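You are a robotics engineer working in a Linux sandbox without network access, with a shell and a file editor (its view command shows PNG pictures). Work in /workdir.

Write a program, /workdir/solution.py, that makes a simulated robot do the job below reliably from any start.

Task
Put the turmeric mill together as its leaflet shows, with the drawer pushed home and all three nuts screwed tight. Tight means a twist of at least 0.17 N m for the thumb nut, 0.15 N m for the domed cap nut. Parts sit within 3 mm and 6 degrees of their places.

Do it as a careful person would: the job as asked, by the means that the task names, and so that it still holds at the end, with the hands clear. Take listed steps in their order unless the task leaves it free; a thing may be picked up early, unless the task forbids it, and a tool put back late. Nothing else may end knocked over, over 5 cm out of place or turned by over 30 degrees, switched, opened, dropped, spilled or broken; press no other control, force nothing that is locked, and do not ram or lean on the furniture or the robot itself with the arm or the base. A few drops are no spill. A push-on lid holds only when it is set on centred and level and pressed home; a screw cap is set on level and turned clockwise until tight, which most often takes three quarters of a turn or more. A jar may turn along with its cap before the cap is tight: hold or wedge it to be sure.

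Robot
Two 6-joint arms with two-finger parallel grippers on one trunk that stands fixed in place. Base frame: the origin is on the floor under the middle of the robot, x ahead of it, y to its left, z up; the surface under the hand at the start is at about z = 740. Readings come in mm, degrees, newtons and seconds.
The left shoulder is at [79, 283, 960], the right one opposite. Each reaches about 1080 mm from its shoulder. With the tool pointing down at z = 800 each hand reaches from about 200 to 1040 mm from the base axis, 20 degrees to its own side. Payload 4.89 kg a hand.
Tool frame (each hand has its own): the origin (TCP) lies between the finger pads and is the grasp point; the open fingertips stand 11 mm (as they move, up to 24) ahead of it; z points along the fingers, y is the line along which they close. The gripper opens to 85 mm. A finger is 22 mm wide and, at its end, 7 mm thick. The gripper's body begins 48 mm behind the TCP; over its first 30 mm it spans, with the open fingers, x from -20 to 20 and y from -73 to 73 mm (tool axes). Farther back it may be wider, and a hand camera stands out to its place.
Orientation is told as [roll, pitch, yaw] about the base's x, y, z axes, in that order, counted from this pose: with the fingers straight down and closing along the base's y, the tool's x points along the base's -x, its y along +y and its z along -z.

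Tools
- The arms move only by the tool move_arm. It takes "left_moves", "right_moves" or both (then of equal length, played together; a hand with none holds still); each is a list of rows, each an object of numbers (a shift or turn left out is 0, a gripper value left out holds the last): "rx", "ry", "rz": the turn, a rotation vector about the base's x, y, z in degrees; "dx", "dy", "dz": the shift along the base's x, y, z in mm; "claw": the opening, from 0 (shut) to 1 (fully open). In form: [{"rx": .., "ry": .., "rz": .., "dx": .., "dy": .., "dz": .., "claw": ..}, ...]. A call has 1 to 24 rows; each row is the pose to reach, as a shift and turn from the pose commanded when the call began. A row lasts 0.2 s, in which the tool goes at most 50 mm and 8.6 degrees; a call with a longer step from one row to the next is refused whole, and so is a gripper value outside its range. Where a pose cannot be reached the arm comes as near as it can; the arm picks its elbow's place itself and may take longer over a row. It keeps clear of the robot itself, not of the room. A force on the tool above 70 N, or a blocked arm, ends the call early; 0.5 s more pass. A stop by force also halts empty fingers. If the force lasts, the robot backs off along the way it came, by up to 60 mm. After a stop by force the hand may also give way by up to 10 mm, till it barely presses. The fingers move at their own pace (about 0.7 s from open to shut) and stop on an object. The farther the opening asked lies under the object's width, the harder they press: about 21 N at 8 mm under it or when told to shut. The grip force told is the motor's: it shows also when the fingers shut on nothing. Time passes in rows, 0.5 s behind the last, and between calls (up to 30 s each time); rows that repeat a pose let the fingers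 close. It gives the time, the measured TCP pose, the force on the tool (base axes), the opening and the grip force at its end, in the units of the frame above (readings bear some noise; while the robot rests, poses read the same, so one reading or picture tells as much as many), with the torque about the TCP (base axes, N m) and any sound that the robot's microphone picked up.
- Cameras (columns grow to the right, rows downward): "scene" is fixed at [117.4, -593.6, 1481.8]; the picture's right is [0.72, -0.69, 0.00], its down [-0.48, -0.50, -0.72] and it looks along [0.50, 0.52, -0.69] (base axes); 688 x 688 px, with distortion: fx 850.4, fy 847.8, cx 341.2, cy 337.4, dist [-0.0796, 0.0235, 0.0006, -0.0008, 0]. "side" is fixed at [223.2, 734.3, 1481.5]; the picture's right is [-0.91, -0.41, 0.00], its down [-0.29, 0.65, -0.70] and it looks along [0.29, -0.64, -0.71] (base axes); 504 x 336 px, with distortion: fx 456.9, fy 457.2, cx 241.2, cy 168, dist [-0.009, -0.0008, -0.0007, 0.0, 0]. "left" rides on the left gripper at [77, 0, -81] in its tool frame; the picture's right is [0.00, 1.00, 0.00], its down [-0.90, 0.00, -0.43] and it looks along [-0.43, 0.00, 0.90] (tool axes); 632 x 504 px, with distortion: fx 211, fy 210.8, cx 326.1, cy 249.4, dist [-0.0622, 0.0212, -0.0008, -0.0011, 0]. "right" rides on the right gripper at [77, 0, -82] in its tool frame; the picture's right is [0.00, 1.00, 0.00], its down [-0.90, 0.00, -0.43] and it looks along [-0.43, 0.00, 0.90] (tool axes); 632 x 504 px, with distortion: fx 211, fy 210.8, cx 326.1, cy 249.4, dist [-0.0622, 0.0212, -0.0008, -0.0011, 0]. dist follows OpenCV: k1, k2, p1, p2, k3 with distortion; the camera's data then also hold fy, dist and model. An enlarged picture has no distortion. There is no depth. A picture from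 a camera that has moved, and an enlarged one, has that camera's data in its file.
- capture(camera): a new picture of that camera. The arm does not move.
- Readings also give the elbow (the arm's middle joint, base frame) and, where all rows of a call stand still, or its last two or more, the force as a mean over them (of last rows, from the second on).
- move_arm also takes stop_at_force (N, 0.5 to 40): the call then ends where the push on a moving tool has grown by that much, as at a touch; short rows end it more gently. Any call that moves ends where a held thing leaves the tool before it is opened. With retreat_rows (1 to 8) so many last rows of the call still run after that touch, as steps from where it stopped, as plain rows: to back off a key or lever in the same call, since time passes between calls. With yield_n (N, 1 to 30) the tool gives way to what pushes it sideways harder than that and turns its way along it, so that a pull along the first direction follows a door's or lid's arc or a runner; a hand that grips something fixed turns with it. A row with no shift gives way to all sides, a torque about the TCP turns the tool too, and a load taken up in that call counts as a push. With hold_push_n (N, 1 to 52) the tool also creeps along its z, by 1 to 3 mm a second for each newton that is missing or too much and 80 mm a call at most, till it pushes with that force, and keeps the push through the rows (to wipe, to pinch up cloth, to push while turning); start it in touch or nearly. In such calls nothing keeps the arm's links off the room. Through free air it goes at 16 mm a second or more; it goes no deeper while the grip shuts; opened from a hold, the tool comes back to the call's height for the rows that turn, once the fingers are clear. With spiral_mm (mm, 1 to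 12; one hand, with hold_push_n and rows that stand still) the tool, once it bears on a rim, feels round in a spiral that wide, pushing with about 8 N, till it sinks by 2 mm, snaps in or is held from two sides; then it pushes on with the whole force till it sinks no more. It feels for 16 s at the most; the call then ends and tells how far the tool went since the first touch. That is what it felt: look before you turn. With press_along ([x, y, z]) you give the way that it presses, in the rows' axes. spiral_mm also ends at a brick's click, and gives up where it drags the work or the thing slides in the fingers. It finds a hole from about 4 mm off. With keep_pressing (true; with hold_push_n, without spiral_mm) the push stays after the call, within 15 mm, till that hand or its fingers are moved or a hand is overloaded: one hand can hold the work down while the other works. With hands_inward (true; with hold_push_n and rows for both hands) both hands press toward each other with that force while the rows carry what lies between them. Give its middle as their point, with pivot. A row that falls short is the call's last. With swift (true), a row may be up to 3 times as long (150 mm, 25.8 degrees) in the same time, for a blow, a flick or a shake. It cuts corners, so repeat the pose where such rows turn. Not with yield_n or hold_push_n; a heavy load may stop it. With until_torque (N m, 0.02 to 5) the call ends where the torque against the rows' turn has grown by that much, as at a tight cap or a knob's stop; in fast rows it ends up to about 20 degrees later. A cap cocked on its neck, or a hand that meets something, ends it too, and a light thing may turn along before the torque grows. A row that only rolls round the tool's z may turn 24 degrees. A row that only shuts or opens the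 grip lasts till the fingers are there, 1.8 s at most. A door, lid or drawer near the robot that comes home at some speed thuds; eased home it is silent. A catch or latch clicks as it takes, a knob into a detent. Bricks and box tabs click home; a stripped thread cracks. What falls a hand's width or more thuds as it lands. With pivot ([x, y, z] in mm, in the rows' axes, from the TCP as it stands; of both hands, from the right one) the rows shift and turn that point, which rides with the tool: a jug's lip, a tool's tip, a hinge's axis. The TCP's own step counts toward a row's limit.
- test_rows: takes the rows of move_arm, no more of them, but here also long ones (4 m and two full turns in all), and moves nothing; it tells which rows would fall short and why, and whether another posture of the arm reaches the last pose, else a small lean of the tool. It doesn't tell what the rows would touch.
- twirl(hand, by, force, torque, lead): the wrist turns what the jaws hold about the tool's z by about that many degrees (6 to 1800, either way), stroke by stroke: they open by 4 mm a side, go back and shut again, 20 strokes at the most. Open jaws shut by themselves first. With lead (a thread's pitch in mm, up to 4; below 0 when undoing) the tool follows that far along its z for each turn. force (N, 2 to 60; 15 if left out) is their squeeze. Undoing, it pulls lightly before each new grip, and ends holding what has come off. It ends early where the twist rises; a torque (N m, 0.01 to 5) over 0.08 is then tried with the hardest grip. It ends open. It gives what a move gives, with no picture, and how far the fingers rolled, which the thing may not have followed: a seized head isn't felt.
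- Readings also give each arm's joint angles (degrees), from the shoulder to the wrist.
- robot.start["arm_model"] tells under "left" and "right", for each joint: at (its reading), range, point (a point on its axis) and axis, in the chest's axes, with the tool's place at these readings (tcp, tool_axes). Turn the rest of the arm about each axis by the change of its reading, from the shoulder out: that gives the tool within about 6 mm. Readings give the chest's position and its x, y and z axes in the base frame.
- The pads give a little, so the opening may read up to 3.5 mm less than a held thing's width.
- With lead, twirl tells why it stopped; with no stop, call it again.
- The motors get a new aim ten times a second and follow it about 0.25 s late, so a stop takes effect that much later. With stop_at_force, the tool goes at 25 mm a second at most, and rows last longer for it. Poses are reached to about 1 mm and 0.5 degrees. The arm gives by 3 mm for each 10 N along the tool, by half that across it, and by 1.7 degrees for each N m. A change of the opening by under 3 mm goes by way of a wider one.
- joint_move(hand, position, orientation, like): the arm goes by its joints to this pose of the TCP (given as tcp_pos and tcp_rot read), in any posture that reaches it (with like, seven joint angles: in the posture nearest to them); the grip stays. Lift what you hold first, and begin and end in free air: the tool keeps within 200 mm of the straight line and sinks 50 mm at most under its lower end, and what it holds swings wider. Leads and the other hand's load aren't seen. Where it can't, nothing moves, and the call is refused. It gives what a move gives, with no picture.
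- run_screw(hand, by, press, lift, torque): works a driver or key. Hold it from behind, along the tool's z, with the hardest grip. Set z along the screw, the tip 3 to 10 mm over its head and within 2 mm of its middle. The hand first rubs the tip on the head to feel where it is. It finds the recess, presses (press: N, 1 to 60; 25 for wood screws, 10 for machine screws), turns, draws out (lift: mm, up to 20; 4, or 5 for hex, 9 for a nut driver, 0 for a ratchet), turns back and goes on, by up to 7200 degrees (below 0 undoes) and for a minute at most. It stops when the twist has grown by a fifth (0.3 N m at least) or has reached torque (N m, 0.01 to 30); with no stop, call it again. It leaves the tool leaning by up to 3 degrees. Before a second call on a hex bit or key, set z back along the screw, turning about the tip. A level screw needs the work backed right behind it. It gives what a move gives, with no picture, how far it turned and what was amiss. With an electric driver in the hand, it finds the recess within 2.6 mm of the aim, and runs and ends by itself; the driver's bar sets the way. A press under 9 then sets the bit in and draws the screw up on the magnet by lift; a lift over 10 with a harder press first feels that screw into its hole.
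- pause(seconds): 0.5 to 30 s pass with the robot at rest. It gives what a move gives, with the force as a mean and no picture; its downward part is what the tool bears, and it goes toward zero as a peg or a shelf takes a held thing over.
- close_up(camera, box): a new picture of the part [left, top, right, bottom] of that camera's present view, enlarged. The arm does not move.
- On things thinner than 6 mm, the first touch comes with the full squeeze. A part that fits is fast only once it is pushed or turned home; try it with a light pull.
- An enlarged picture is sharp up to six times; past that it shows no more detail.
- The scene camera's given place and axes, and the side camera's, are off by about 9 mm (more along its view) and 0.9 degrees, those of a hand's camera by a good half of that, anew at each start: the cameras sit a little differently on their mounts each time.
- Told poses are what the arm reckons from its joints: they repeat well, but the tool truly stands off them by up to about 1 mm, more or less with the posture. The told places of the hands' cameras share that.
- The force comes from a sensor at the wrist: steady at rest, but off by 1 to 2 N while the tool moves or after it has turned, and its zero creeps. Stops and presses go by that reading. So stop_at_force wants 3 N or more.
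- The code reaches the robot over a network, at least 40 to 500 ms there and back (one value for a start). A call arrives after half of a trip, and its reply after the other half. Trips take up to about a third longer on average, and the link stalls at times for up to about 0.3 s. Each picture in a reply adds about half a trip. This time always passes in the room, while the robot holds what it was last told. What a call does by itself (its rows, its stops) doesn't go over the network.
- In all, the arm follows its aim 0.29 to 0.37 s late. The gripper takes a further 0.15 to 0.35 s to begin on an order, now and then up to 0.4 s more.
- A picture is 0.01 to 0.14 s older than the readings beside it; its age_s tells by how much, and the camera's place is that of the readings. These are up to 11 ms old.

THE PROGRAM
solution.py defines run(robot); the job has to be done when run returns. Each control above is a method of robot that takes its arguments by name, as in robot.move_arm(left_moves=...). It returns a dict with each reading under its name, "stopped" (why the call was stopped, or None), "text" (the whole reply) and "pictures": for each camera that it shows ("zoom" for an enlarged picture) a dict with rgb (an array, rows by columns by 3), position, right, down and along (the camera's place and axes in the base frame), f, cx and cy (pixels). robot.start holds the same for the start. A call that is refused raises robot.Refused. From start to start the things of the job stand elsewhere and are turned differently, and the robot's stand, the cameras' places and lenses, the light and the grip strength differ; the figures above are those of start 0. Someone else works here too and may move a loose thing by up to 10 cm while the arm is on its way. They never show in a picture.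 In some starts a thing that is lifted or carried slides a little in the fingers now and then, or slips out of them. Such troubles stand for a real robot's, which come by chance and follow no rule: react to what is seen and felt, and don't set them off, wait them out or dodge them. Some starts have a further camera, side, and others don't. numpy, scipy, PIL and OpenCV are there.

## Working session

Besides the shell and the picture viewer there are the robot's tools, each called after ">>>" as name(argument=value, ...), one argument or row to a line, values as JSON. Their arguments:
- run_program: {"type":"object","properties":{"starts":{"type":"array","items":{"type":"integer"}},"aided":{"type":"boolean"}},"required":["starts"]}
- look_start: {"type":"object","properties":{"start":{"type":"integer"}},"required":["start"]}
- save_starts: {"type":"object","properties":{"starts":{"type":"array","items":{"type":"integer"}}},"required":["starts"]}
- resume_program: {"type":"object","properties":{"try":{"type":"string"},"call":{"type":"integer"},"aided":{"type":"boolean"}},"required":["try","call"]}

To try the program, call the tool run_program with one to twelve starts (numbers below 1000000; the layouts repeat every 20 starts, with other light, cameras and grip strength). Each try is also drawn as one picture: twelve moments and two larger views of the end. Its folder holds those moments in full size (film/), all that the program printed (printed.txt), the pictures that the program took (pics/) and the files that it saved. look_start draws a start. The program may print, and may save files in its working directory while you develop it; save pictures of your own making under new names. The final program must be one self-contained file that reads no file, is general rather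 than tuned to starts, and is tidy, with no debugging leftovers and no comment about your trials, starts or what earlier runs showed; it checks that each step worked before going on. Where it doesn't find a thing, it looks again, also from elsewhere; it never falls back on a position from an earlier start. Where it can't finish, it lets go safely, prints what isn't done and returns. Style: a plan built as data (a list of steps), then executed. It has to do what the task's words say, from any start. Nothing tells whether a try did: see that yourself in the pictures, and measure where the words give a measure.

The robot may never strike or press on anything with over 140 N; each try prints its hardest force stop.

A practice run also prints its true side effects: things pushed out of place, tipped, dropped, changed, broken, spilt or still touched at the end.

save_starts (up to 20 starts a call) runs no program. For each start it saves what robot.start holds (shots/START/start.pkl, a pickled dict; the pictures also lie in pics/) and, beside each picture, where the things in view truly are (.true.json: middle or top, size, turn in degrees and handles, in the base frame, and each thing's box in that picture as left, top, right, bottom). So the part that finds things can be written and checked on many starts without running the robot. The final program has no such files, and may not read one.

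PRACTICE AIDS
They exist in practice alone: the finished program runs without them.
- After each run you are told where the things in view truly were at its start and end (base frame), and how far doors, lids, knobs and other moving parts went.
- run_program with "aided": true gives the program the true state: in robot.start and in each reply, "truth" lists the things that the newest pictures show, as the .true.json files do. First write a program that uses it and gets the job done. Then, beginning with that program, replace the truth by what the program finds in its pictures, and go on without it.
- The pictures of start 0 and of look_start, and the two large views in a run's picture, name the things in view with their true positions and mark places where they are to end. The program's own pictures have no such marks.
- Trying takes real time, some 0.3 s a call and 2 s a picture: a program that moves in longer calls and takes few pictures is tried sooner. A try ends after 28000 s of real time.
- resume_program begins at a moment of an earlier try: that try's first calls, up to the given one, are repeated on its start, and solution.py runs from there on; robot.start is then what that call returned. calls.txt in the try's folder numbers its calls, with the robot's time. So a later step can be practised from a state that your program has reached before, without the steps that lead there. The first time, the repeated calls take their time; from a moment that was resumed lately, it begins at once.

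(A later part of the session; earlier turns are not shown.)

```bash
cd /workdir; ls my my/src runs
```

```text
my:
a.jpg
b.jpg
build.py
c.jpg
cal0.pkl
cal0.py
cal1.py
cal2.py
cal3.pkl
cal3.py
col.py
d.jpg
data.py
geo.py
lay.py
layouts.png
mont.py
mount0.pkl
o1
o2
p1.pkl
p2.pkl
probe2.py
probe_lib.py
scenes0.jpg
scenes12.jpg
scenes18.jpg
scenes6.jpg
show.py
sol.py
src
t1.py
t2.py
t3.py
t4.py
t5.py
t6.py
truth.txt
vis0.py

my/src:
10_head.py
20_shapes.py
30_vision.py
40_arm.py
50_bench.py
60_job.py
70_plan.py

runs:
002_start0
003_start0
004_start0
005_start0
006_start0
007_start0
008_start0
009_start0
010_start0
011_start0
012_start0
013_start0
014_start1
014_start10
014_start13
014_start15
014_start17
014_start18
014_start5
014_start8
```

```bash
cd /workdir/my/src; cat 10_head.py 20_shapes.py
```

```text
"""Puts the turmeric mill together with two arms, guided by the hands' cameras and wrist sensors.

Lengths are in mm, angles in degrees, and heights are counted from the table top.
"""
from dataclasses import dataclass, replace
from functools import cache, cached_property

import cv2
import numpy as np
from scipy.optimize import least_squares
from scipy.spatial import cKDTree
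from scipy.spatial.transform import Rotation

TABLE = 740.0
UP = np.array([0.0, 0.0, 1.0])


class Trouble(Exception):
    """A step did not work, and may be tried again."""


class Dropped(Trouble):
    """A part has left the fingers."""


# ---------------------------------------------------------------- geometry

def heading(angle):
    return np.array([np.cos(np.radians(angle)), np.sin(np.radians(angle)), 0.0])


def bearing(vector):
    return float(np.degrees(np.arctan2(vector[1], vector[0])))


def wrap(angle, period=360.0):
    return (angle + period / 2) % period - period / 2


def spin(angle):
    return np.column_stack([heading(angle), heading(angle + 90), UP])


def gap(a, b):
    """Distance as seen from above."""
    return float(np.hypot(a[0] - b[0], a[1] - b[1]))


def at_height(point, z):
    return np.array([point[0], point[1], z], float)


def line(a, b, step=3.0):
    """Samples of a straight edge, each a point and a direction."""
    a, b = np.array(a, float), np.array(b, float)
    length = np.linalg.norm(b - a)
    count = max(2, round(length / step))
    share = (np.arange(count) + 0.5) / count
    return np.hstack([a + np.outer(share, b - a), np.tile((b - a) / length, (count, 1))])


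def arc(radius, z, x=0.0, y=0.0, start=0.0, end=360.0, step=3.0):
    """Samples of a level round edge, each a point and a direction."""
    count = max(round((end - start) / 22.5), round(radius * np.radians(end - start) / step))
    angles = start + (end - start) * (np.arange(count) + 0.5) / count
    return np.array([[*(heading(a) * radius + [x, y, z]), *heading(a + 90)] for a in angles])


def frame(x0, x1, y0, y1, z, step=3.0):
    corners = [(x0, y0, z), (x1, y0, z), (x1, y1, z), (x0, y1, z)]
    return np.vstack([line(corners[i - 1], corners[i], step) for i in range(4)])


def slab(x0, x1, y0, y1, z, step=5.0):
    """Points that cover a level rectangle."""
    xs, ys = (np.linspace(a, b, int(np.ceil((b - a) / step)) + 1) for a, b in ((x0, x1), (y0, y1)))
    return np.array([(x, y, z) for x in xs for y in ys], float)


def disc(radius, z, x=0.0, y=0.0, inner=0.0, step=5.0):
    """Points that cover a level disc or ring."""
    radii = np.linspace(inner, radius, int(np.ceil((radius - inner) / step)) + 1)
    return np.vstack([arc(r, z, x, y, step=step)[:, :3] for r in radii])


def moved(samples, turn, shift):
    """Points, or edge samples, taken into another frame."""
    parts = [samples[:, :3] @ turn.T + shift]
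    return np.hstack(parts + [samples[:, 3:] @ turn.T] if samples.shape[1] > 3 else parts)


# ---------------------------------------------------------------- the parts

@dataclass(frozen=True)
class Grip:
    """How the fingers take a part."""
    spot: tuple            # where the TCP goes, in the part's frame
    width: float
    opening: float
    turns: tuple = tuple(range(0, 360, 10))    # the hand's possible yaws, counted from the part's
    pitch: float = 0.0


@dataclass(frozen=True, eq=False)
class Shape:
    """What a kind of part looks like, standing upright with its foot at the origin."""
    name: str
    edges: np.ndarray      # edges that show from any side above
    paint: str
    painted: np.ndarray    # points that have that paint
    blocks: tuple          # the tops of convex pieces that together enclose it
    grip: Grip = None
    drums: tuple = ()      # (x, radius, bottom, top) of round pieces, whose outline depends on the view
    period: float = 0.0    # the turn after which it looks the same; 0 if it is round
    match: float = 0.4     # the least score at which it counts as seen

    def outline(self, eye):
        """Edge samples as seen from this point."""
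        found = [self.edges]
        for x, radius, bottom, top in self.drums:
            toward = bearing(eye - [x, 0, 0])
            half = np.degrees(np.arccos(min(0.9, radius / max(gap(eye, (x, 0)), 1.0))))
            found.append(arc(radius, top, x, 0, toward + half, toward + 360 - half, 2.0))
            if bottom < 4:
                found.append(arc(radius, bottom, x, 0, toward - half, toward + half, 2.0))
            for side in (half, -half):
                foot = heading(toward + side) * radius + [x, 0, 0]
                found.append(line(foot + bottom * UP, foot + top * UP, 4.0))
        return np.vstack(found)

    @cached_property
    def solid(self):
        return np.vstack(self.blocks)

    @cached_property
    def surround(self):
        """Points on the table a little way round it."""
        points = disc(self.radius + 18, 0)
        distance = cKDTree(self.solid[:, :2]).query(points[:, :2])[0]
        return points[(distance > 10) & (distance < 19)]

    @cached_property
    def radius(self):
        return float(np.hypot(self.solid[:, 0], self.solid[:, 1]).max())

    @cached_property
    def height(self):
        return float(self.solid[:, 2].max())


BOX_TOP = 78.0
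STUD = 79.2

BOX = Shape(
    'box', np.vstack([frame(-71.82, 71.82, -71.82, 71.82, BOX_TOP, 5), arc(24.56, BOX_TOP)]),
    'brown', disc(62, BOX_TOP, inner=32, step=10),
    (slab(-75, 75, -75, 75, BOX_TOP), disc(3, 94, 56, 56), disc(3, 94, -56, -56)), period=90)
DRAWER = Shape(
    'drawer', np.vstack([frame(-27.9, 27.9, -31, 55.4, 34), frame(-24, 24, -31, 51.4, 34),
                         frame(-35.7, 35.7, -38.8, -31, 42.6)]),
    'brass', slab(-3, 3, -55, -49, 24, 3),
    (slab(-28, 28, -31, 55, 34), slab(-36, 36, -39, -31, 43), slab(-7, 7, -56, -39, 28)),
    Grip((0, -35, 36), 71.4, 85, (90, 270)), period=360, match=0.33)
RING = Shape(
    'ring burr', np.vstack([arc(22.6, 30.4), arc(19.3, 30.4)]),
    'grey', arc(21, 30.4)[:, :3], (disc(24, 30),), Grip((0, 0, 41.5), 47, 66))
SHAFT = Shape(
    'burr shaft', arc(14.2, 1.2, step=2),
    'dark', disc(12, 1.2, inner=6, step=3), (disc(15, 25), disc(6, 126)), Grip((0, 0, 97), 11.5, 40),
    drums=((0, 6, 26, 102.5), (0, 2.9, 113, 125)), match=0.33)
HOPPER = Shape(
    'hopper', np.vstack([arc(40, 52), arc(36, 52, step=6)] + [
        samples for side, turn in ((1, 0), (-1, 180)) for samples in (
            arc(11.4, 4, side * STUD, 0, turn - 125, turn + 125, 2), arc(3.9, 4, side * STUD),
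            line((side * 50, 8, 4), (side * 70, 8, 4)), line((side * 50, -8, 4), (side * 70, -8, 4)))]),
    'brass', np.vstack([arc(37, 52, step=10)[:, :3], slab(55, 73, -4, 4, 4), slab(-73, -55, -4, 4, 4)]),
    (disc(40, 52), slab(-90, 90, -11, 11, 4)),
    Grip((0, 0, 48.6), 79.3, 85, (*range(-50, 51, 10), *range(130, 231, 10)), -30), period=180)
THUMB_NUT = Shape(
    'thumb nut', np.vstack([arc(11.1, 16, step=2), arc(3.3, 16)]),
    'grey', disc(9, 16, inner=6, step=3), (disc(12, 16),), Grip((0, 0, 29), 23.3, 40), match=0.65)
LID = Shape(
    'lid', np.vstack([arc(41, 9), arc(13.7, 25.6), arc(6.5, 25.6)]),
    'brown', disc(36, 9, inner=20, step=8), (disc(41, 11), disc(14, 26)), Grip((0, 0, 38), 27.5, 45))
COLLAR = Shape(
    'collar', np.vstack([arc(20, 12.5), arc(6.6, 12.5)]),
    'black', disc(17, 12.5, inner=10, step=4), (disc(20, 13),), Grip((0, 0, 25.5), 39.5, 56),
    drums=((0, 20, 0, 12),), match=0.5)
CRANK = Shape(
    'crank', np.vstack([arc(12, 10, step=2), line((14, 7.3, 4), (60, 7.3, 4)),
                        line((14, -7.3, 4), (60, -7.3, 4)), arc(12.2, 26, 76.5)]),
    'black', np.vstack([slab(14, 56, -3, 3, 4), arc(8.5, 10)[:, :3]]),
    (disc(12, 10), slab(0, 84, -7, 7, 5), disc(12, 37, 76)), Grip((24, 0, 26.3), 14, 32, (0, 180)),
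    drums=((0, 12, 0, 10),), period=360, match=0.45)
CAP_NUT = Shape(
    'cap nut', arc(11.2, 14.5, step=3),
    'brass', disc(9, 14.5, step=3), (disc(12, 21),), Grip((0, 0, 28), 23.3, 40), drums=((0, 11.2, 1, 14.5),))

LOOSE_PARTS = (HOPPER, DRAWER, LID, CRANK, RING, COLLAR, SHAFT, CAP_NUT, THUMB_NUT, THUMB_NUT)


@dataclass(eq=False)
class Part:
    """One part, with the place of its foot as far as that is known."""
    shape: Shape
    place: np.ndarray = None
    yaw: float = 0.0
    score: float = 0.0
    fitted: bool = False

    def world(self, samples):
        return moved(np.atleast_2d(np.asarray(samples, float)), spin(self.yaw), self.place)

    def point(self, x, y, z):
        return self.world([x, y, z])[0]

    def local(self, points):
        return (points - self.place) @ spin(self.yaw)


# ---------------------------------------------------------------- the hand

TILT = np.radians(25.5)
CAMERA_AXES = np.array([[0, -np.cos(TILT), -np.sin(TILT)], [1, 0, 0], [0, -np.sin(TILT), np.cos(TILT)]])
CAMERA_PLACE = np.array([77.0, 0.0, -81.0])
FULL_OPEN = 85.0
PAD_EDGES = np.vstack([
    samples for y in (42.65, -42.65) for samples in (
        line((-5, y, 11.35), (5, y, 11.35), 0.8), line((-11, y, -13.65), (-11, y, 4.35), 1.5),
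        line((9.77, y + np.sign(y), 9.35), (9.77, y + 5.5 * np.sign(y), 9.35), 0.6))])


def tip_reach(opening):
    """How far the fingertips stand ahead of the TCP."""
    return -32.3 + np.sqrt(57.15 ** 2 - (opening / 2 - 5.5) ** 2)


def gripper_blocks(opening):
    """Points on each finger and on the palm, in tool axes."""
    rings = [slab(-half, half, opening / 2, opening / 2 + thick, tip_reach(opening) - back, 7)
             for back, half, thick in ((0, 11, 7), (8, 11, 9), (17, 11, 14), (27, 13, 19), (37, 14, 26), (48, 16, 31))]
    span = max(48.0, opening / 2 + 31)
    palm = [slab(-20, 20, -span, span, z, 12) for z in (-48, -64)] + [arc(38, -68, step=12)[:, :3]]
    return [np.vstack(rings), np.vstack(rings) * [1, -1, 1], np.vstack(palm)]


@cache
def hand_points(opening):
    """Points on the gripper, the camera and the wrist, in tool axes."""
    wrist = [arc(45, z, step=14)[:, :3] for z in (-80, -105, -135, -165, -195)]
    camera = [slab(50, 102, -26, 26, z, 13) for z in (-70, -95)]
    return np.vstack(gripper_blocks(opening) + wrist + camera)
```

```bash
cd /workdir/my/src; cat 30_vision.py
```

```text
# ---------------------------------------------------------------- seeing

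TALLEST = 270.0


def ramp(value, zero, one):
    return np.clip((value - zero) / (one - zero), 0, 1)


def sample(image, pixels, smooth=cv2.INTER_LINEAR):
    pixels = pixels.astype(np.float32)
    return cv2.remap(image, pixels[..., 0], pixels[..., 1], smooth)


def robust(errors, scale):
    """Errors reshaped so that a least-squares fit pays little heed to the large ones."""
    return np.sign(errors) * scale * np.sqrt(np.log1p((errors / scale) ** 2))


class View:
    """A picture from a hand's camera, with the tool's pose when it was taken."""

    def __init__(self, picture, tcp, opening, mount):
        self.rgb = picture['rgb']
        self.focal, self.middle = picture['f'], np.array([picture['cx'], picture['cy']])
        axes = np.column_stack([picture['right'], picture['down'], picture['along']])
        self.tool = Rotation.from_matrix(axes).as_matrix() @ CAMERA_AXES.T
        self.tcp, self.opening, self.mount = np.array(tcp, float), opening, mount

    def camera(self, mount=None):
        mount = self.mount if mount is None else mount
        turn = Rotation.from_rotvec(mount[3:6], degrees=True).as_matrix()
        return self.tcp + self.tool @ (CAMERA_PLACE + mount[:3]), self.tool @ CAMERA_AXES @ turn

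    def project(self, points, mount=None):
        eye, axes = self.camera(mount)
        seen = (points[..., :3] - eye) @ axes
        return seen[..., :2] / np.maximum(seen[..., 2:], 5.0) * self.focal + self.middle

    def scale(self, point):
        """Pixels to a millimetre at this point."""
        eye, axes = self.camera()
        return self.focal / max((point[:3] - eye) @ axes[:, 2], 5.0)

    def ground(self):
        """The stretch of table in the picture, as its lowest and highest x and y."""
        eye, axes = self.camera()
        rows, columns = self.rgb.shape[:2]
        corners = np.array([(0, 0), (columns, 0), (0, rows), (columns, rows)])
        rays = np.column_stack([(corners - self.middle) / self.focal, np.ones(4)]) @ axes.T
        spots = eye + rays * ((eye[2] - TABLE) / np.maximum(-rays[:, 2:], 0.6))
        return spots[:, :2].min(0), spots[:, :2].max(0)

    def cover(self, blocks, grow=0):
        """A mask of the pixels that these convex blocks take up."""
        mask = np.zeros(self.rgb.shape[:2], np.uint8)
        for block in blocks:
            pixels = np.clip(self.project(block), -1e4, 1e4).astype(np.int32)
            cv2.fillConvexPoly(mask, cv2.convexHull(pixels), 1)
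        return cv2.dilate(mask, np.ones((2 * grow + 1,) * 2, np.uint8))

    def unhidden(self, parts=()):
        """1 where neither a finger nor one of these parts is in the way, else 0."""
        blocks = [moved(block, self.tool, self.tcp) for block in gripper_blocks(self.opening)]
        blocks += [part.world(np.vstack([block, block * [1, 1, 0]])) for part in parts for block in part.shape.blocks]
        mask = 1 - self.cover(blocks, 3).astype(np.float32)
        mask[:4] = mask[-4:] = mask[:, :4] = mask[:, -4:] = 0
        return mask

    @cached_property
    def tones(self):
        """Brightness and two colour differences, weighted so that shadows make weak edges."""
        red, green, blue = cv2.split(cv2.GaussianBlur(np.sqrt(self.rgb.astype(np.float32) / 255), (0, 0), 0.8))
        return cv2.merge([(red + green + blue) * 0.58, (red - green) * 1.8, (green - blue) * 1.8])

    @cached_property
    def paints(self):
        """How much each pixel has of each paint, judged against the colour of the table's wood."""
        red, green, blue = cv2.split(np.log(cv2.GaussianBlur(self.rgb.astype(np.float32), (0, 0), 1.0) + 8))
        redness, warmth = red - green, green - blue
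        wood = (warmth > 0.25) & (warmth < 0.75) & (redness > 0.03) & (redness < 0.8 * warmth)
        if wood.mean() < 0.01:
            wood[:] = True
        redness = redness - float(np.median(redness[wood]))
        warmth = warmth / max(float(np.median(warmth[wood])), 0.25)
        light = green - float(np.median(green[wood]))
        brown = ramp(redness + 0.35 * (1 - warmth), 0.07, 0.14) * ramp(warmth, 0.25, 0.4)
        return {
            'grey': ramp(warmth, 0.72, 0.52) * ramp(light, -0.75, -0.45),
            'black': ramp(warmth, 0.8, 0.6) * ramp(light, -0.25, -0.5),
            'dark': ramp(warmth, 1.15, 0.9) * ramp(light, -0.15, -0.4),
            'brass': ramp(warmth, 1.3, 1.7),
            'brown': brown,
            'wood': ramp(warmth, 0.58, 0.72) * ramp(warmth, 1.5, 1.3) * ramp(light, -0.9, -0.6) * (1 - brown),
        }

    def edge_profiles(self, samples, reach, mount=None):
        """Each sample's pixel and normal, and the strength of an edge at each offset along that normal."""
        pixels = self.project(samples, mount)
        along = self.project(samples[:, :3] + 0.1 * samples[:, 3:], mount) - pixels
        along /= np.linalg.norm(along, axis=1, keepdims=True) + 1e-9
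        normals = along[:, ::-1] * [-1, 1]
        offsets = np.arange(-np.ceil(reach) - 1, np.ceil(reach) + 1.1, 0.5)
        across = pixels[:, None] + normals[:, None] * offsets[:, None]
        tones = np.mean([sample(self.tones, across + along[:, None] * k, cv2.INTER_CUBIC) for k in range(-2, 3)], 0)
        return pixels, normals, offsets[1:-1], np.linalg.norm(tones[:, 2:] - tones[:, :-2], axis=2)

    def find_edges(self, samples, reach, mask, mount=None):
        """The clearest edge within reach of each sample: pixels, normals, and weights (0 where none shows)."""
        pixels, normals, offsets, strength = self.edge_profiles(samples, reach, mount)
        left, peak, right = strength[:, :-2], strength[:, 1:-1], strength[:, 2:]
        merit = peak * (peak >= left) * (peak >= right) * np.exp(-(offsets[1:-1] / reach) ** 2)
        pick = np.arange(len(samples)), merit.argmax(1)
        bend = np.minimum(left[pick] - 2 * peak[pick] + right[pick], -1e-9)
        shift = offsets[1:-1][pick[1]] + 0.25 * (left[pick] - right[pick]) / bend * (merit[pick] > 0)
        weight = ramp(peak[pick], 0.008, 0.035) * (merit[pick] > 0) * sample(mask, pixels[None])[0]
        return pixels + normals * shift[:, None], normals, weight

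    def edge_errors(self, samples, edges, mount=None):
        pixels, normals, weight = edges
        return ((self.project(samples, mount) - pixels) * normals).sum(1) * weight


def sweep(view, shape, low, high, cell, yaws, mask, base):
    """How well the shape fits the picture at each cell between low and high: its best score and yaw there."""
    pad = int(shape.radius / cell) + 3
    columns, rows = ((high - low) / cell).astype(int) + 1
    xs, ys = low[0] + cell * np.arange(-pad, columns + pad), low[1] + cell * np.arange(-pad, rows + pad)
    blur = max(0.4 * cell * view.scale(at_height((low + high) / 2, base)), 0.3)
    layers = cv2.GaussianBlur(np.dstack([view.tones, view.paints[shape.paint]]), (0, 0), blur)
    stride = 3 if cell > 2 else 1
    edges, painted = shape.edges[::stride], shape.painted[::stride]

    @cache
    def level(z):
        pixels = view.project(np.dstack(np.broadcast_arrays(xs[None], ys[:, None], base + z)))
        flat, seen = sample(layers, pixels), cv2.erode(sample(mask, pixels), np.ones((3, 3), np.uint8))
        gx, gy = (cv2.Sobel(flat[..., :3], cv2.CV_32F, i, 1 - i) / 8 for i in (1, 0))
        straight, slanted = (gy * gy - gx * gx).sum(2), (-2 * gx * gy).sum(2)
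        weight = seen / (np.hypot(straight, slanted) + 0.02 ** 2)
        return straight * weight, slanted * weight, flat[..., 3] * seen

    @cache
    def votes(z, direction):
        if direction is None:
            return level(z)[2] * (0.35 / len(painted))
        cosine, sine, _ = heading(2 * direction) * 0.65 / len(edges)
        return level(z)[0] * float(cosine) + level(z)[1] * float(sine)

    scores = np.zeros((len(yaws), rows, columns), np.float32)
    points = np.vstack([edges[:, :3], painted])
    directions = np.degrees(np.arctan2(edges[:, 4], edges[:, 3]))
    for total, yaw in zip(scores, yaws):
        spots = np.round((points @ spin(yaw).T)[:, :2] / cell).astype(int) + pad
        kinds = list(np.round((directions + yaw) / 15) * 15 % 180) + [None] * len(painted)
        for (column, row), z, kind in zip(spots, points[:, 2], kinds):
            total += votes(z, kind)[row:row + rows, column:column + columns]
    return scores.max(0), np.asarray(yaws, float)[scores.argmax(0)]


def fit_pose(view, samples_at, guess, spread, mask, reaches=(1.5, 0.8)):
    """Adjusts the numbers in guess till the edge samples that they give lie on the picture's edges."""
    values = np.array(guess, float)
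    scale = view.scale(samples_at(values).mean(0))
    for reach in reaches:
        reach = max(reach * scale, 1.5)
        edges = view.find_edges(samples_at(values), reach, mask)
        values = least_squares(lambda v: np.r_[robust(view.edge_errors(samples_at(v), edges), reach / 4),
                                               (v - guess) / spread], values, max_nfev=12).x
    return values


def support(view, samples, mask):
    """The share of the samples that lie on an edge, and the share that is in view."""
    slack = max(0.6 * view.scale(samples.mean(0)), 1.0)
    pixels, _, offsets, strength = view.edge_profiles(samples, 3 * slack)
    near = strength[:, np.abs(offsets) <= slack].max(1)
    seen = sample(mask, pixels[None])[0]
    clear = ramp(near, 0.01, 0.04) * ramp(near / (strength.max(1) + 1e-6), 0.3, 0.8)
    return float((clear * seen).sum() / max(seen.sum(), 1.0)), float(seen.mean())


def paint_share(view, paint, points, mask):
    pixels = view.project(points)[None]
    seen = sample(mask, pixels)
    return float((sample(view.paints[paint], pixels) * seen).sum() / max(seen.sum(), 1.0))


def measure(view, guess, mask, slack=3.0):
    """The part as it stands in the picture, found within slack of the guess, with a score up to 1."""
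    shape, z = guess.shape, guess.place[2]
    cell = max(0.6, slack / 12)
    turns = np.arange(-1.5 * slack, 1.51 * slack, 1.5 * cell) / shape.radius if shape.period else np.zeros(1)
    yaws = guess.yaw + np.degrees(turns)
    scores, best_yaws = sweep(view, shape, guess.place[:2] - slack, guess.place[:2] + slack, cell, yaws, mask, z)
    row, column = np.unravel_index(scores.argmax(), scores.shape)
    start = [*(guess.place[:2] - slack + cell * np.array([column, row])), best_yaws[row, column]]
    outline = shape.outline(guess.local(view.camera()[0]))
    x, y, yaw = fit_pose(view, lambda v: moved(outline, spin(v[2]), [v[0], v[1], z]), start,
                         [3, 3, 3 if shape.period else 0.01], mask)
    part = Part(shape, np.array([x, y, z]), yaw)
    edges, seen = support(view, part.world(outline), mask)
    paint = paint_share(view, shape.paint, part.world(shape.painted), mask)
    part.score = edges * ramp(seen, 0.3, 0.8) * (0.2 + 0.8 * ramp(paint, 0.1, 0.7))
    return part


def peaks(view, shape, low, high, cell, mask, base, count):
    """Rough guesses at such a part between low and high, the likeliest first."""
    low, high = np.maximum(low, view.ground()[0]), np.minimum(high, view.ground()[1])
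    if (high <= low).any():
        return
    yaws = np.arange(0, shape.period, 140 * cell / shape.radius) if shape.period else [0]
    scores, best_yaws = sweep(view, shape, low, high, cell, yaws, mask, base)
    for _ in range(count):
        row, column = np.unravel_index(scores.argmax(), scores.shape)
        if scores[row, column] > 0.2:
            place = at_height(low + cell * np.array([column, row]), base)
            yield Part(shape, place, best_yaws[row, column], float(scores[row, column]))
        cv2.circle(scores, (int(column), int(row)), int(15 / cell), 0, -1)


def find_part(views, shape, others, base, near=np.zeros(2), reach=2000.0):
    """The best match for such a part on the table, apart from the others, or None."""
    masks = [view.unhidden(others) for view in views]
    taken = cKDTree(np.vstack([part.world(part.shape.solid)[:, :2] for part in others] + [(1e4, 0)]))
    guesses = [guess for view, mask in zip(views, masks) for guess in
               peaks(view, shape, near[:2] - reach, near[:2] + reach, 2.5 if shape.period else 1.3, mask, base, 4)]
    found, tried = [], []
    for guess in sorted(guesses, key=lambda guess: -guess.score):
        if len(tried) == 6 or any(gap(guess.place, old.place) < 4 and abs(wrap(guess.yaw - old.yaw)) < 9
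                                  for old in tried):
            continue
        tried.append(guess)
        sights = []
        for view, mask in zip(views, masks):
            if sample(mask, view.project(guess.world(shape.edges))[None]).mean() > 0.6:
                part = measure(view, guess, mask, 4.0)
                around = paint_share(view, 'wood', part.world(shape.surround), mask)
                part.score *= 0.1 + 0.9 * ramp(around, 0.45, 0.8)
                sights.append(part)
        if sights:
            part = max(sights, key=lambda sight: sight.score)
            overlap = np.mean(taken.query(part.world(shape.solid)[:, :2])[0] < 3)
            part.score = (part.score + np.mean([sight.score for sight in sights])) / 2 * ramp(overlap, 0.6, 0.3)
            found.append(part)
    best = max(found, key=lambda part: part.score, default=None)
    return best if best and best.score > shape.match else None


def find_box(view, near=np.zeros(2), reach=2000.0):
    """The box in a picture whose camera may sit a little off its told place, or None."""
    mask = view.unhidden()
    for guess in peaks(view, BOX, near[:2] - reach, near[:2] + reach, 4.0, mask, TABLE, 1):
        pose = fit_pose(view, lambda v: moved(BOX.edges, spin(v[3]), v[:3]), [*guess.place, guess.yaw],
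                        [20, 20, 20, 10], mask, (8, 4, 2, 1))
        box = Part(BOX, pose[:3], pose[3])
        edges, seen = support(view, box.world(BOX.edges), mask)
        box.score = edges * seen * paint_share(view, 'brown', box.world(BOX.painted), mask)
        if box.score > 0.3:
            return box
    return None


def calibrate(box_views, boxes, finger_view):
    """The camera's mount and the box, fitted to the edges of the box and of the open fingers."""
    def box_edges(values):
        return moved(BOX.edges, spin(values[9]), values[6:9])

    def errors(values):
        pairs = [(view, box_edges(values), found) for view, found in zip(box_views, edges)]
        pairs += [(finger_view, pads, pad_edges)] if pad_edges else []
        misses = [robust(view.edge_errors(samples, found, values[:6]), softness) for view, samples, found in pairs]
        return np.concatenate(misses + [values[:3] / 10, values[3:6] / 0.7, [(values[8] - TABLE) / 2]])

    pads = moved(PAD_EDGES, finger_view.tool, finger_view.tcp)
    yaws = [boxes[0].yaw + wrap(box.yaw - boxes[0].yaw, 90) for box in boxes]
    edges = [view.find_edges(moved(BOX.edges, spin(yaw), box.place), 3, view.unhidden())
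             for view, box, yaw in zip(box_views, boxes, yaws)]
    pad_edges, softness = None, 5.0
    values = least_squares(errors, np.r_[np.zeros(6), boxes[0].place[:2], TABLE, yaws[0]]).x
    for reach in (14, 7, 3, 2):
        edges = [view.find_edges(box_edges(values), 3, view.unhidden(), values[:6]) for view in box_views]
        pad_edges = finger_view.find_edges(pads, reach, np.ones(finger_view.rgb.shape[:2], np.float32), values[:6])
        softness = max(reach / 8, 0.4)
        values = least_squares(errors, values).x
    return values[:6], Part(BOX, values[6:9], values[9])


def label_contrast(view, box):
    """How much brighter the place of the brass label is than the wood on either side of it."""
    def brightness(x0, x1):
        pixels = view.project(box.world(slab(x0, x1, -71.8, -71.8, 0, 2) + 69 * UP))
        return np.log(np.percentile(sample(view.rgb[..., 1], pixels[None]), 70) + 8.0)

    return float(min(brightness(-32, 0), brightness(0, 32)) - max(brightness(-64, -42), brightness(42, 64)))


def map_clutter(views, parts):
    """Points on top of whatever is neither bare table nor a part, taken to be higher the wider it is."""
    cell = 5.0
    grid = np.dstack(np.broadcast_arrays(np.arange(150, 1150, cell)[None], np.arange(-800, 800, cell)[:, None], TABLE))
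    framed, shown, wood = np.zeros((3, *grid.shape[:2]))
    for view in views:
        pixels = view.project(grid)
        clear = sample(view.unhidden(parts), pixels) > 0.99
        framed += sample(view.unhidden(), pixels) > 0.99
        shown += clear
        wood += clear * sample(view.paints['wood'], pixels)
    clutter = ((framed == 0) | (wood < 0.5 * shown)).astype(np.uint8)
    for operation, size in ((cv2.MORPH_OPEN, 2), (cv2.MORPH_CLOSE, 9), (cv2.MORPH_OPEN, 5)):
        clutter = cv2.morphologyEx(clutter, operation, np.ones((size, size), np.uint8))
    count, regions, sizes, _ = cv2.connectedComponentsWithStats(1 - clutter)
    if count > 1:
        clutter = (regions != 1 + sizes[1:, cv2.CC_STAT_AREA].argmax()).astype(np.uint8)
    grid[..., 2] += np.minimum(20 + 2.6 * cell * cv2.distanceTransform(clutter, cv2.DIST_L2, 5), TALLEST)
    return grid[::2, ::2][clutter[::2, ::2] > 0]
```

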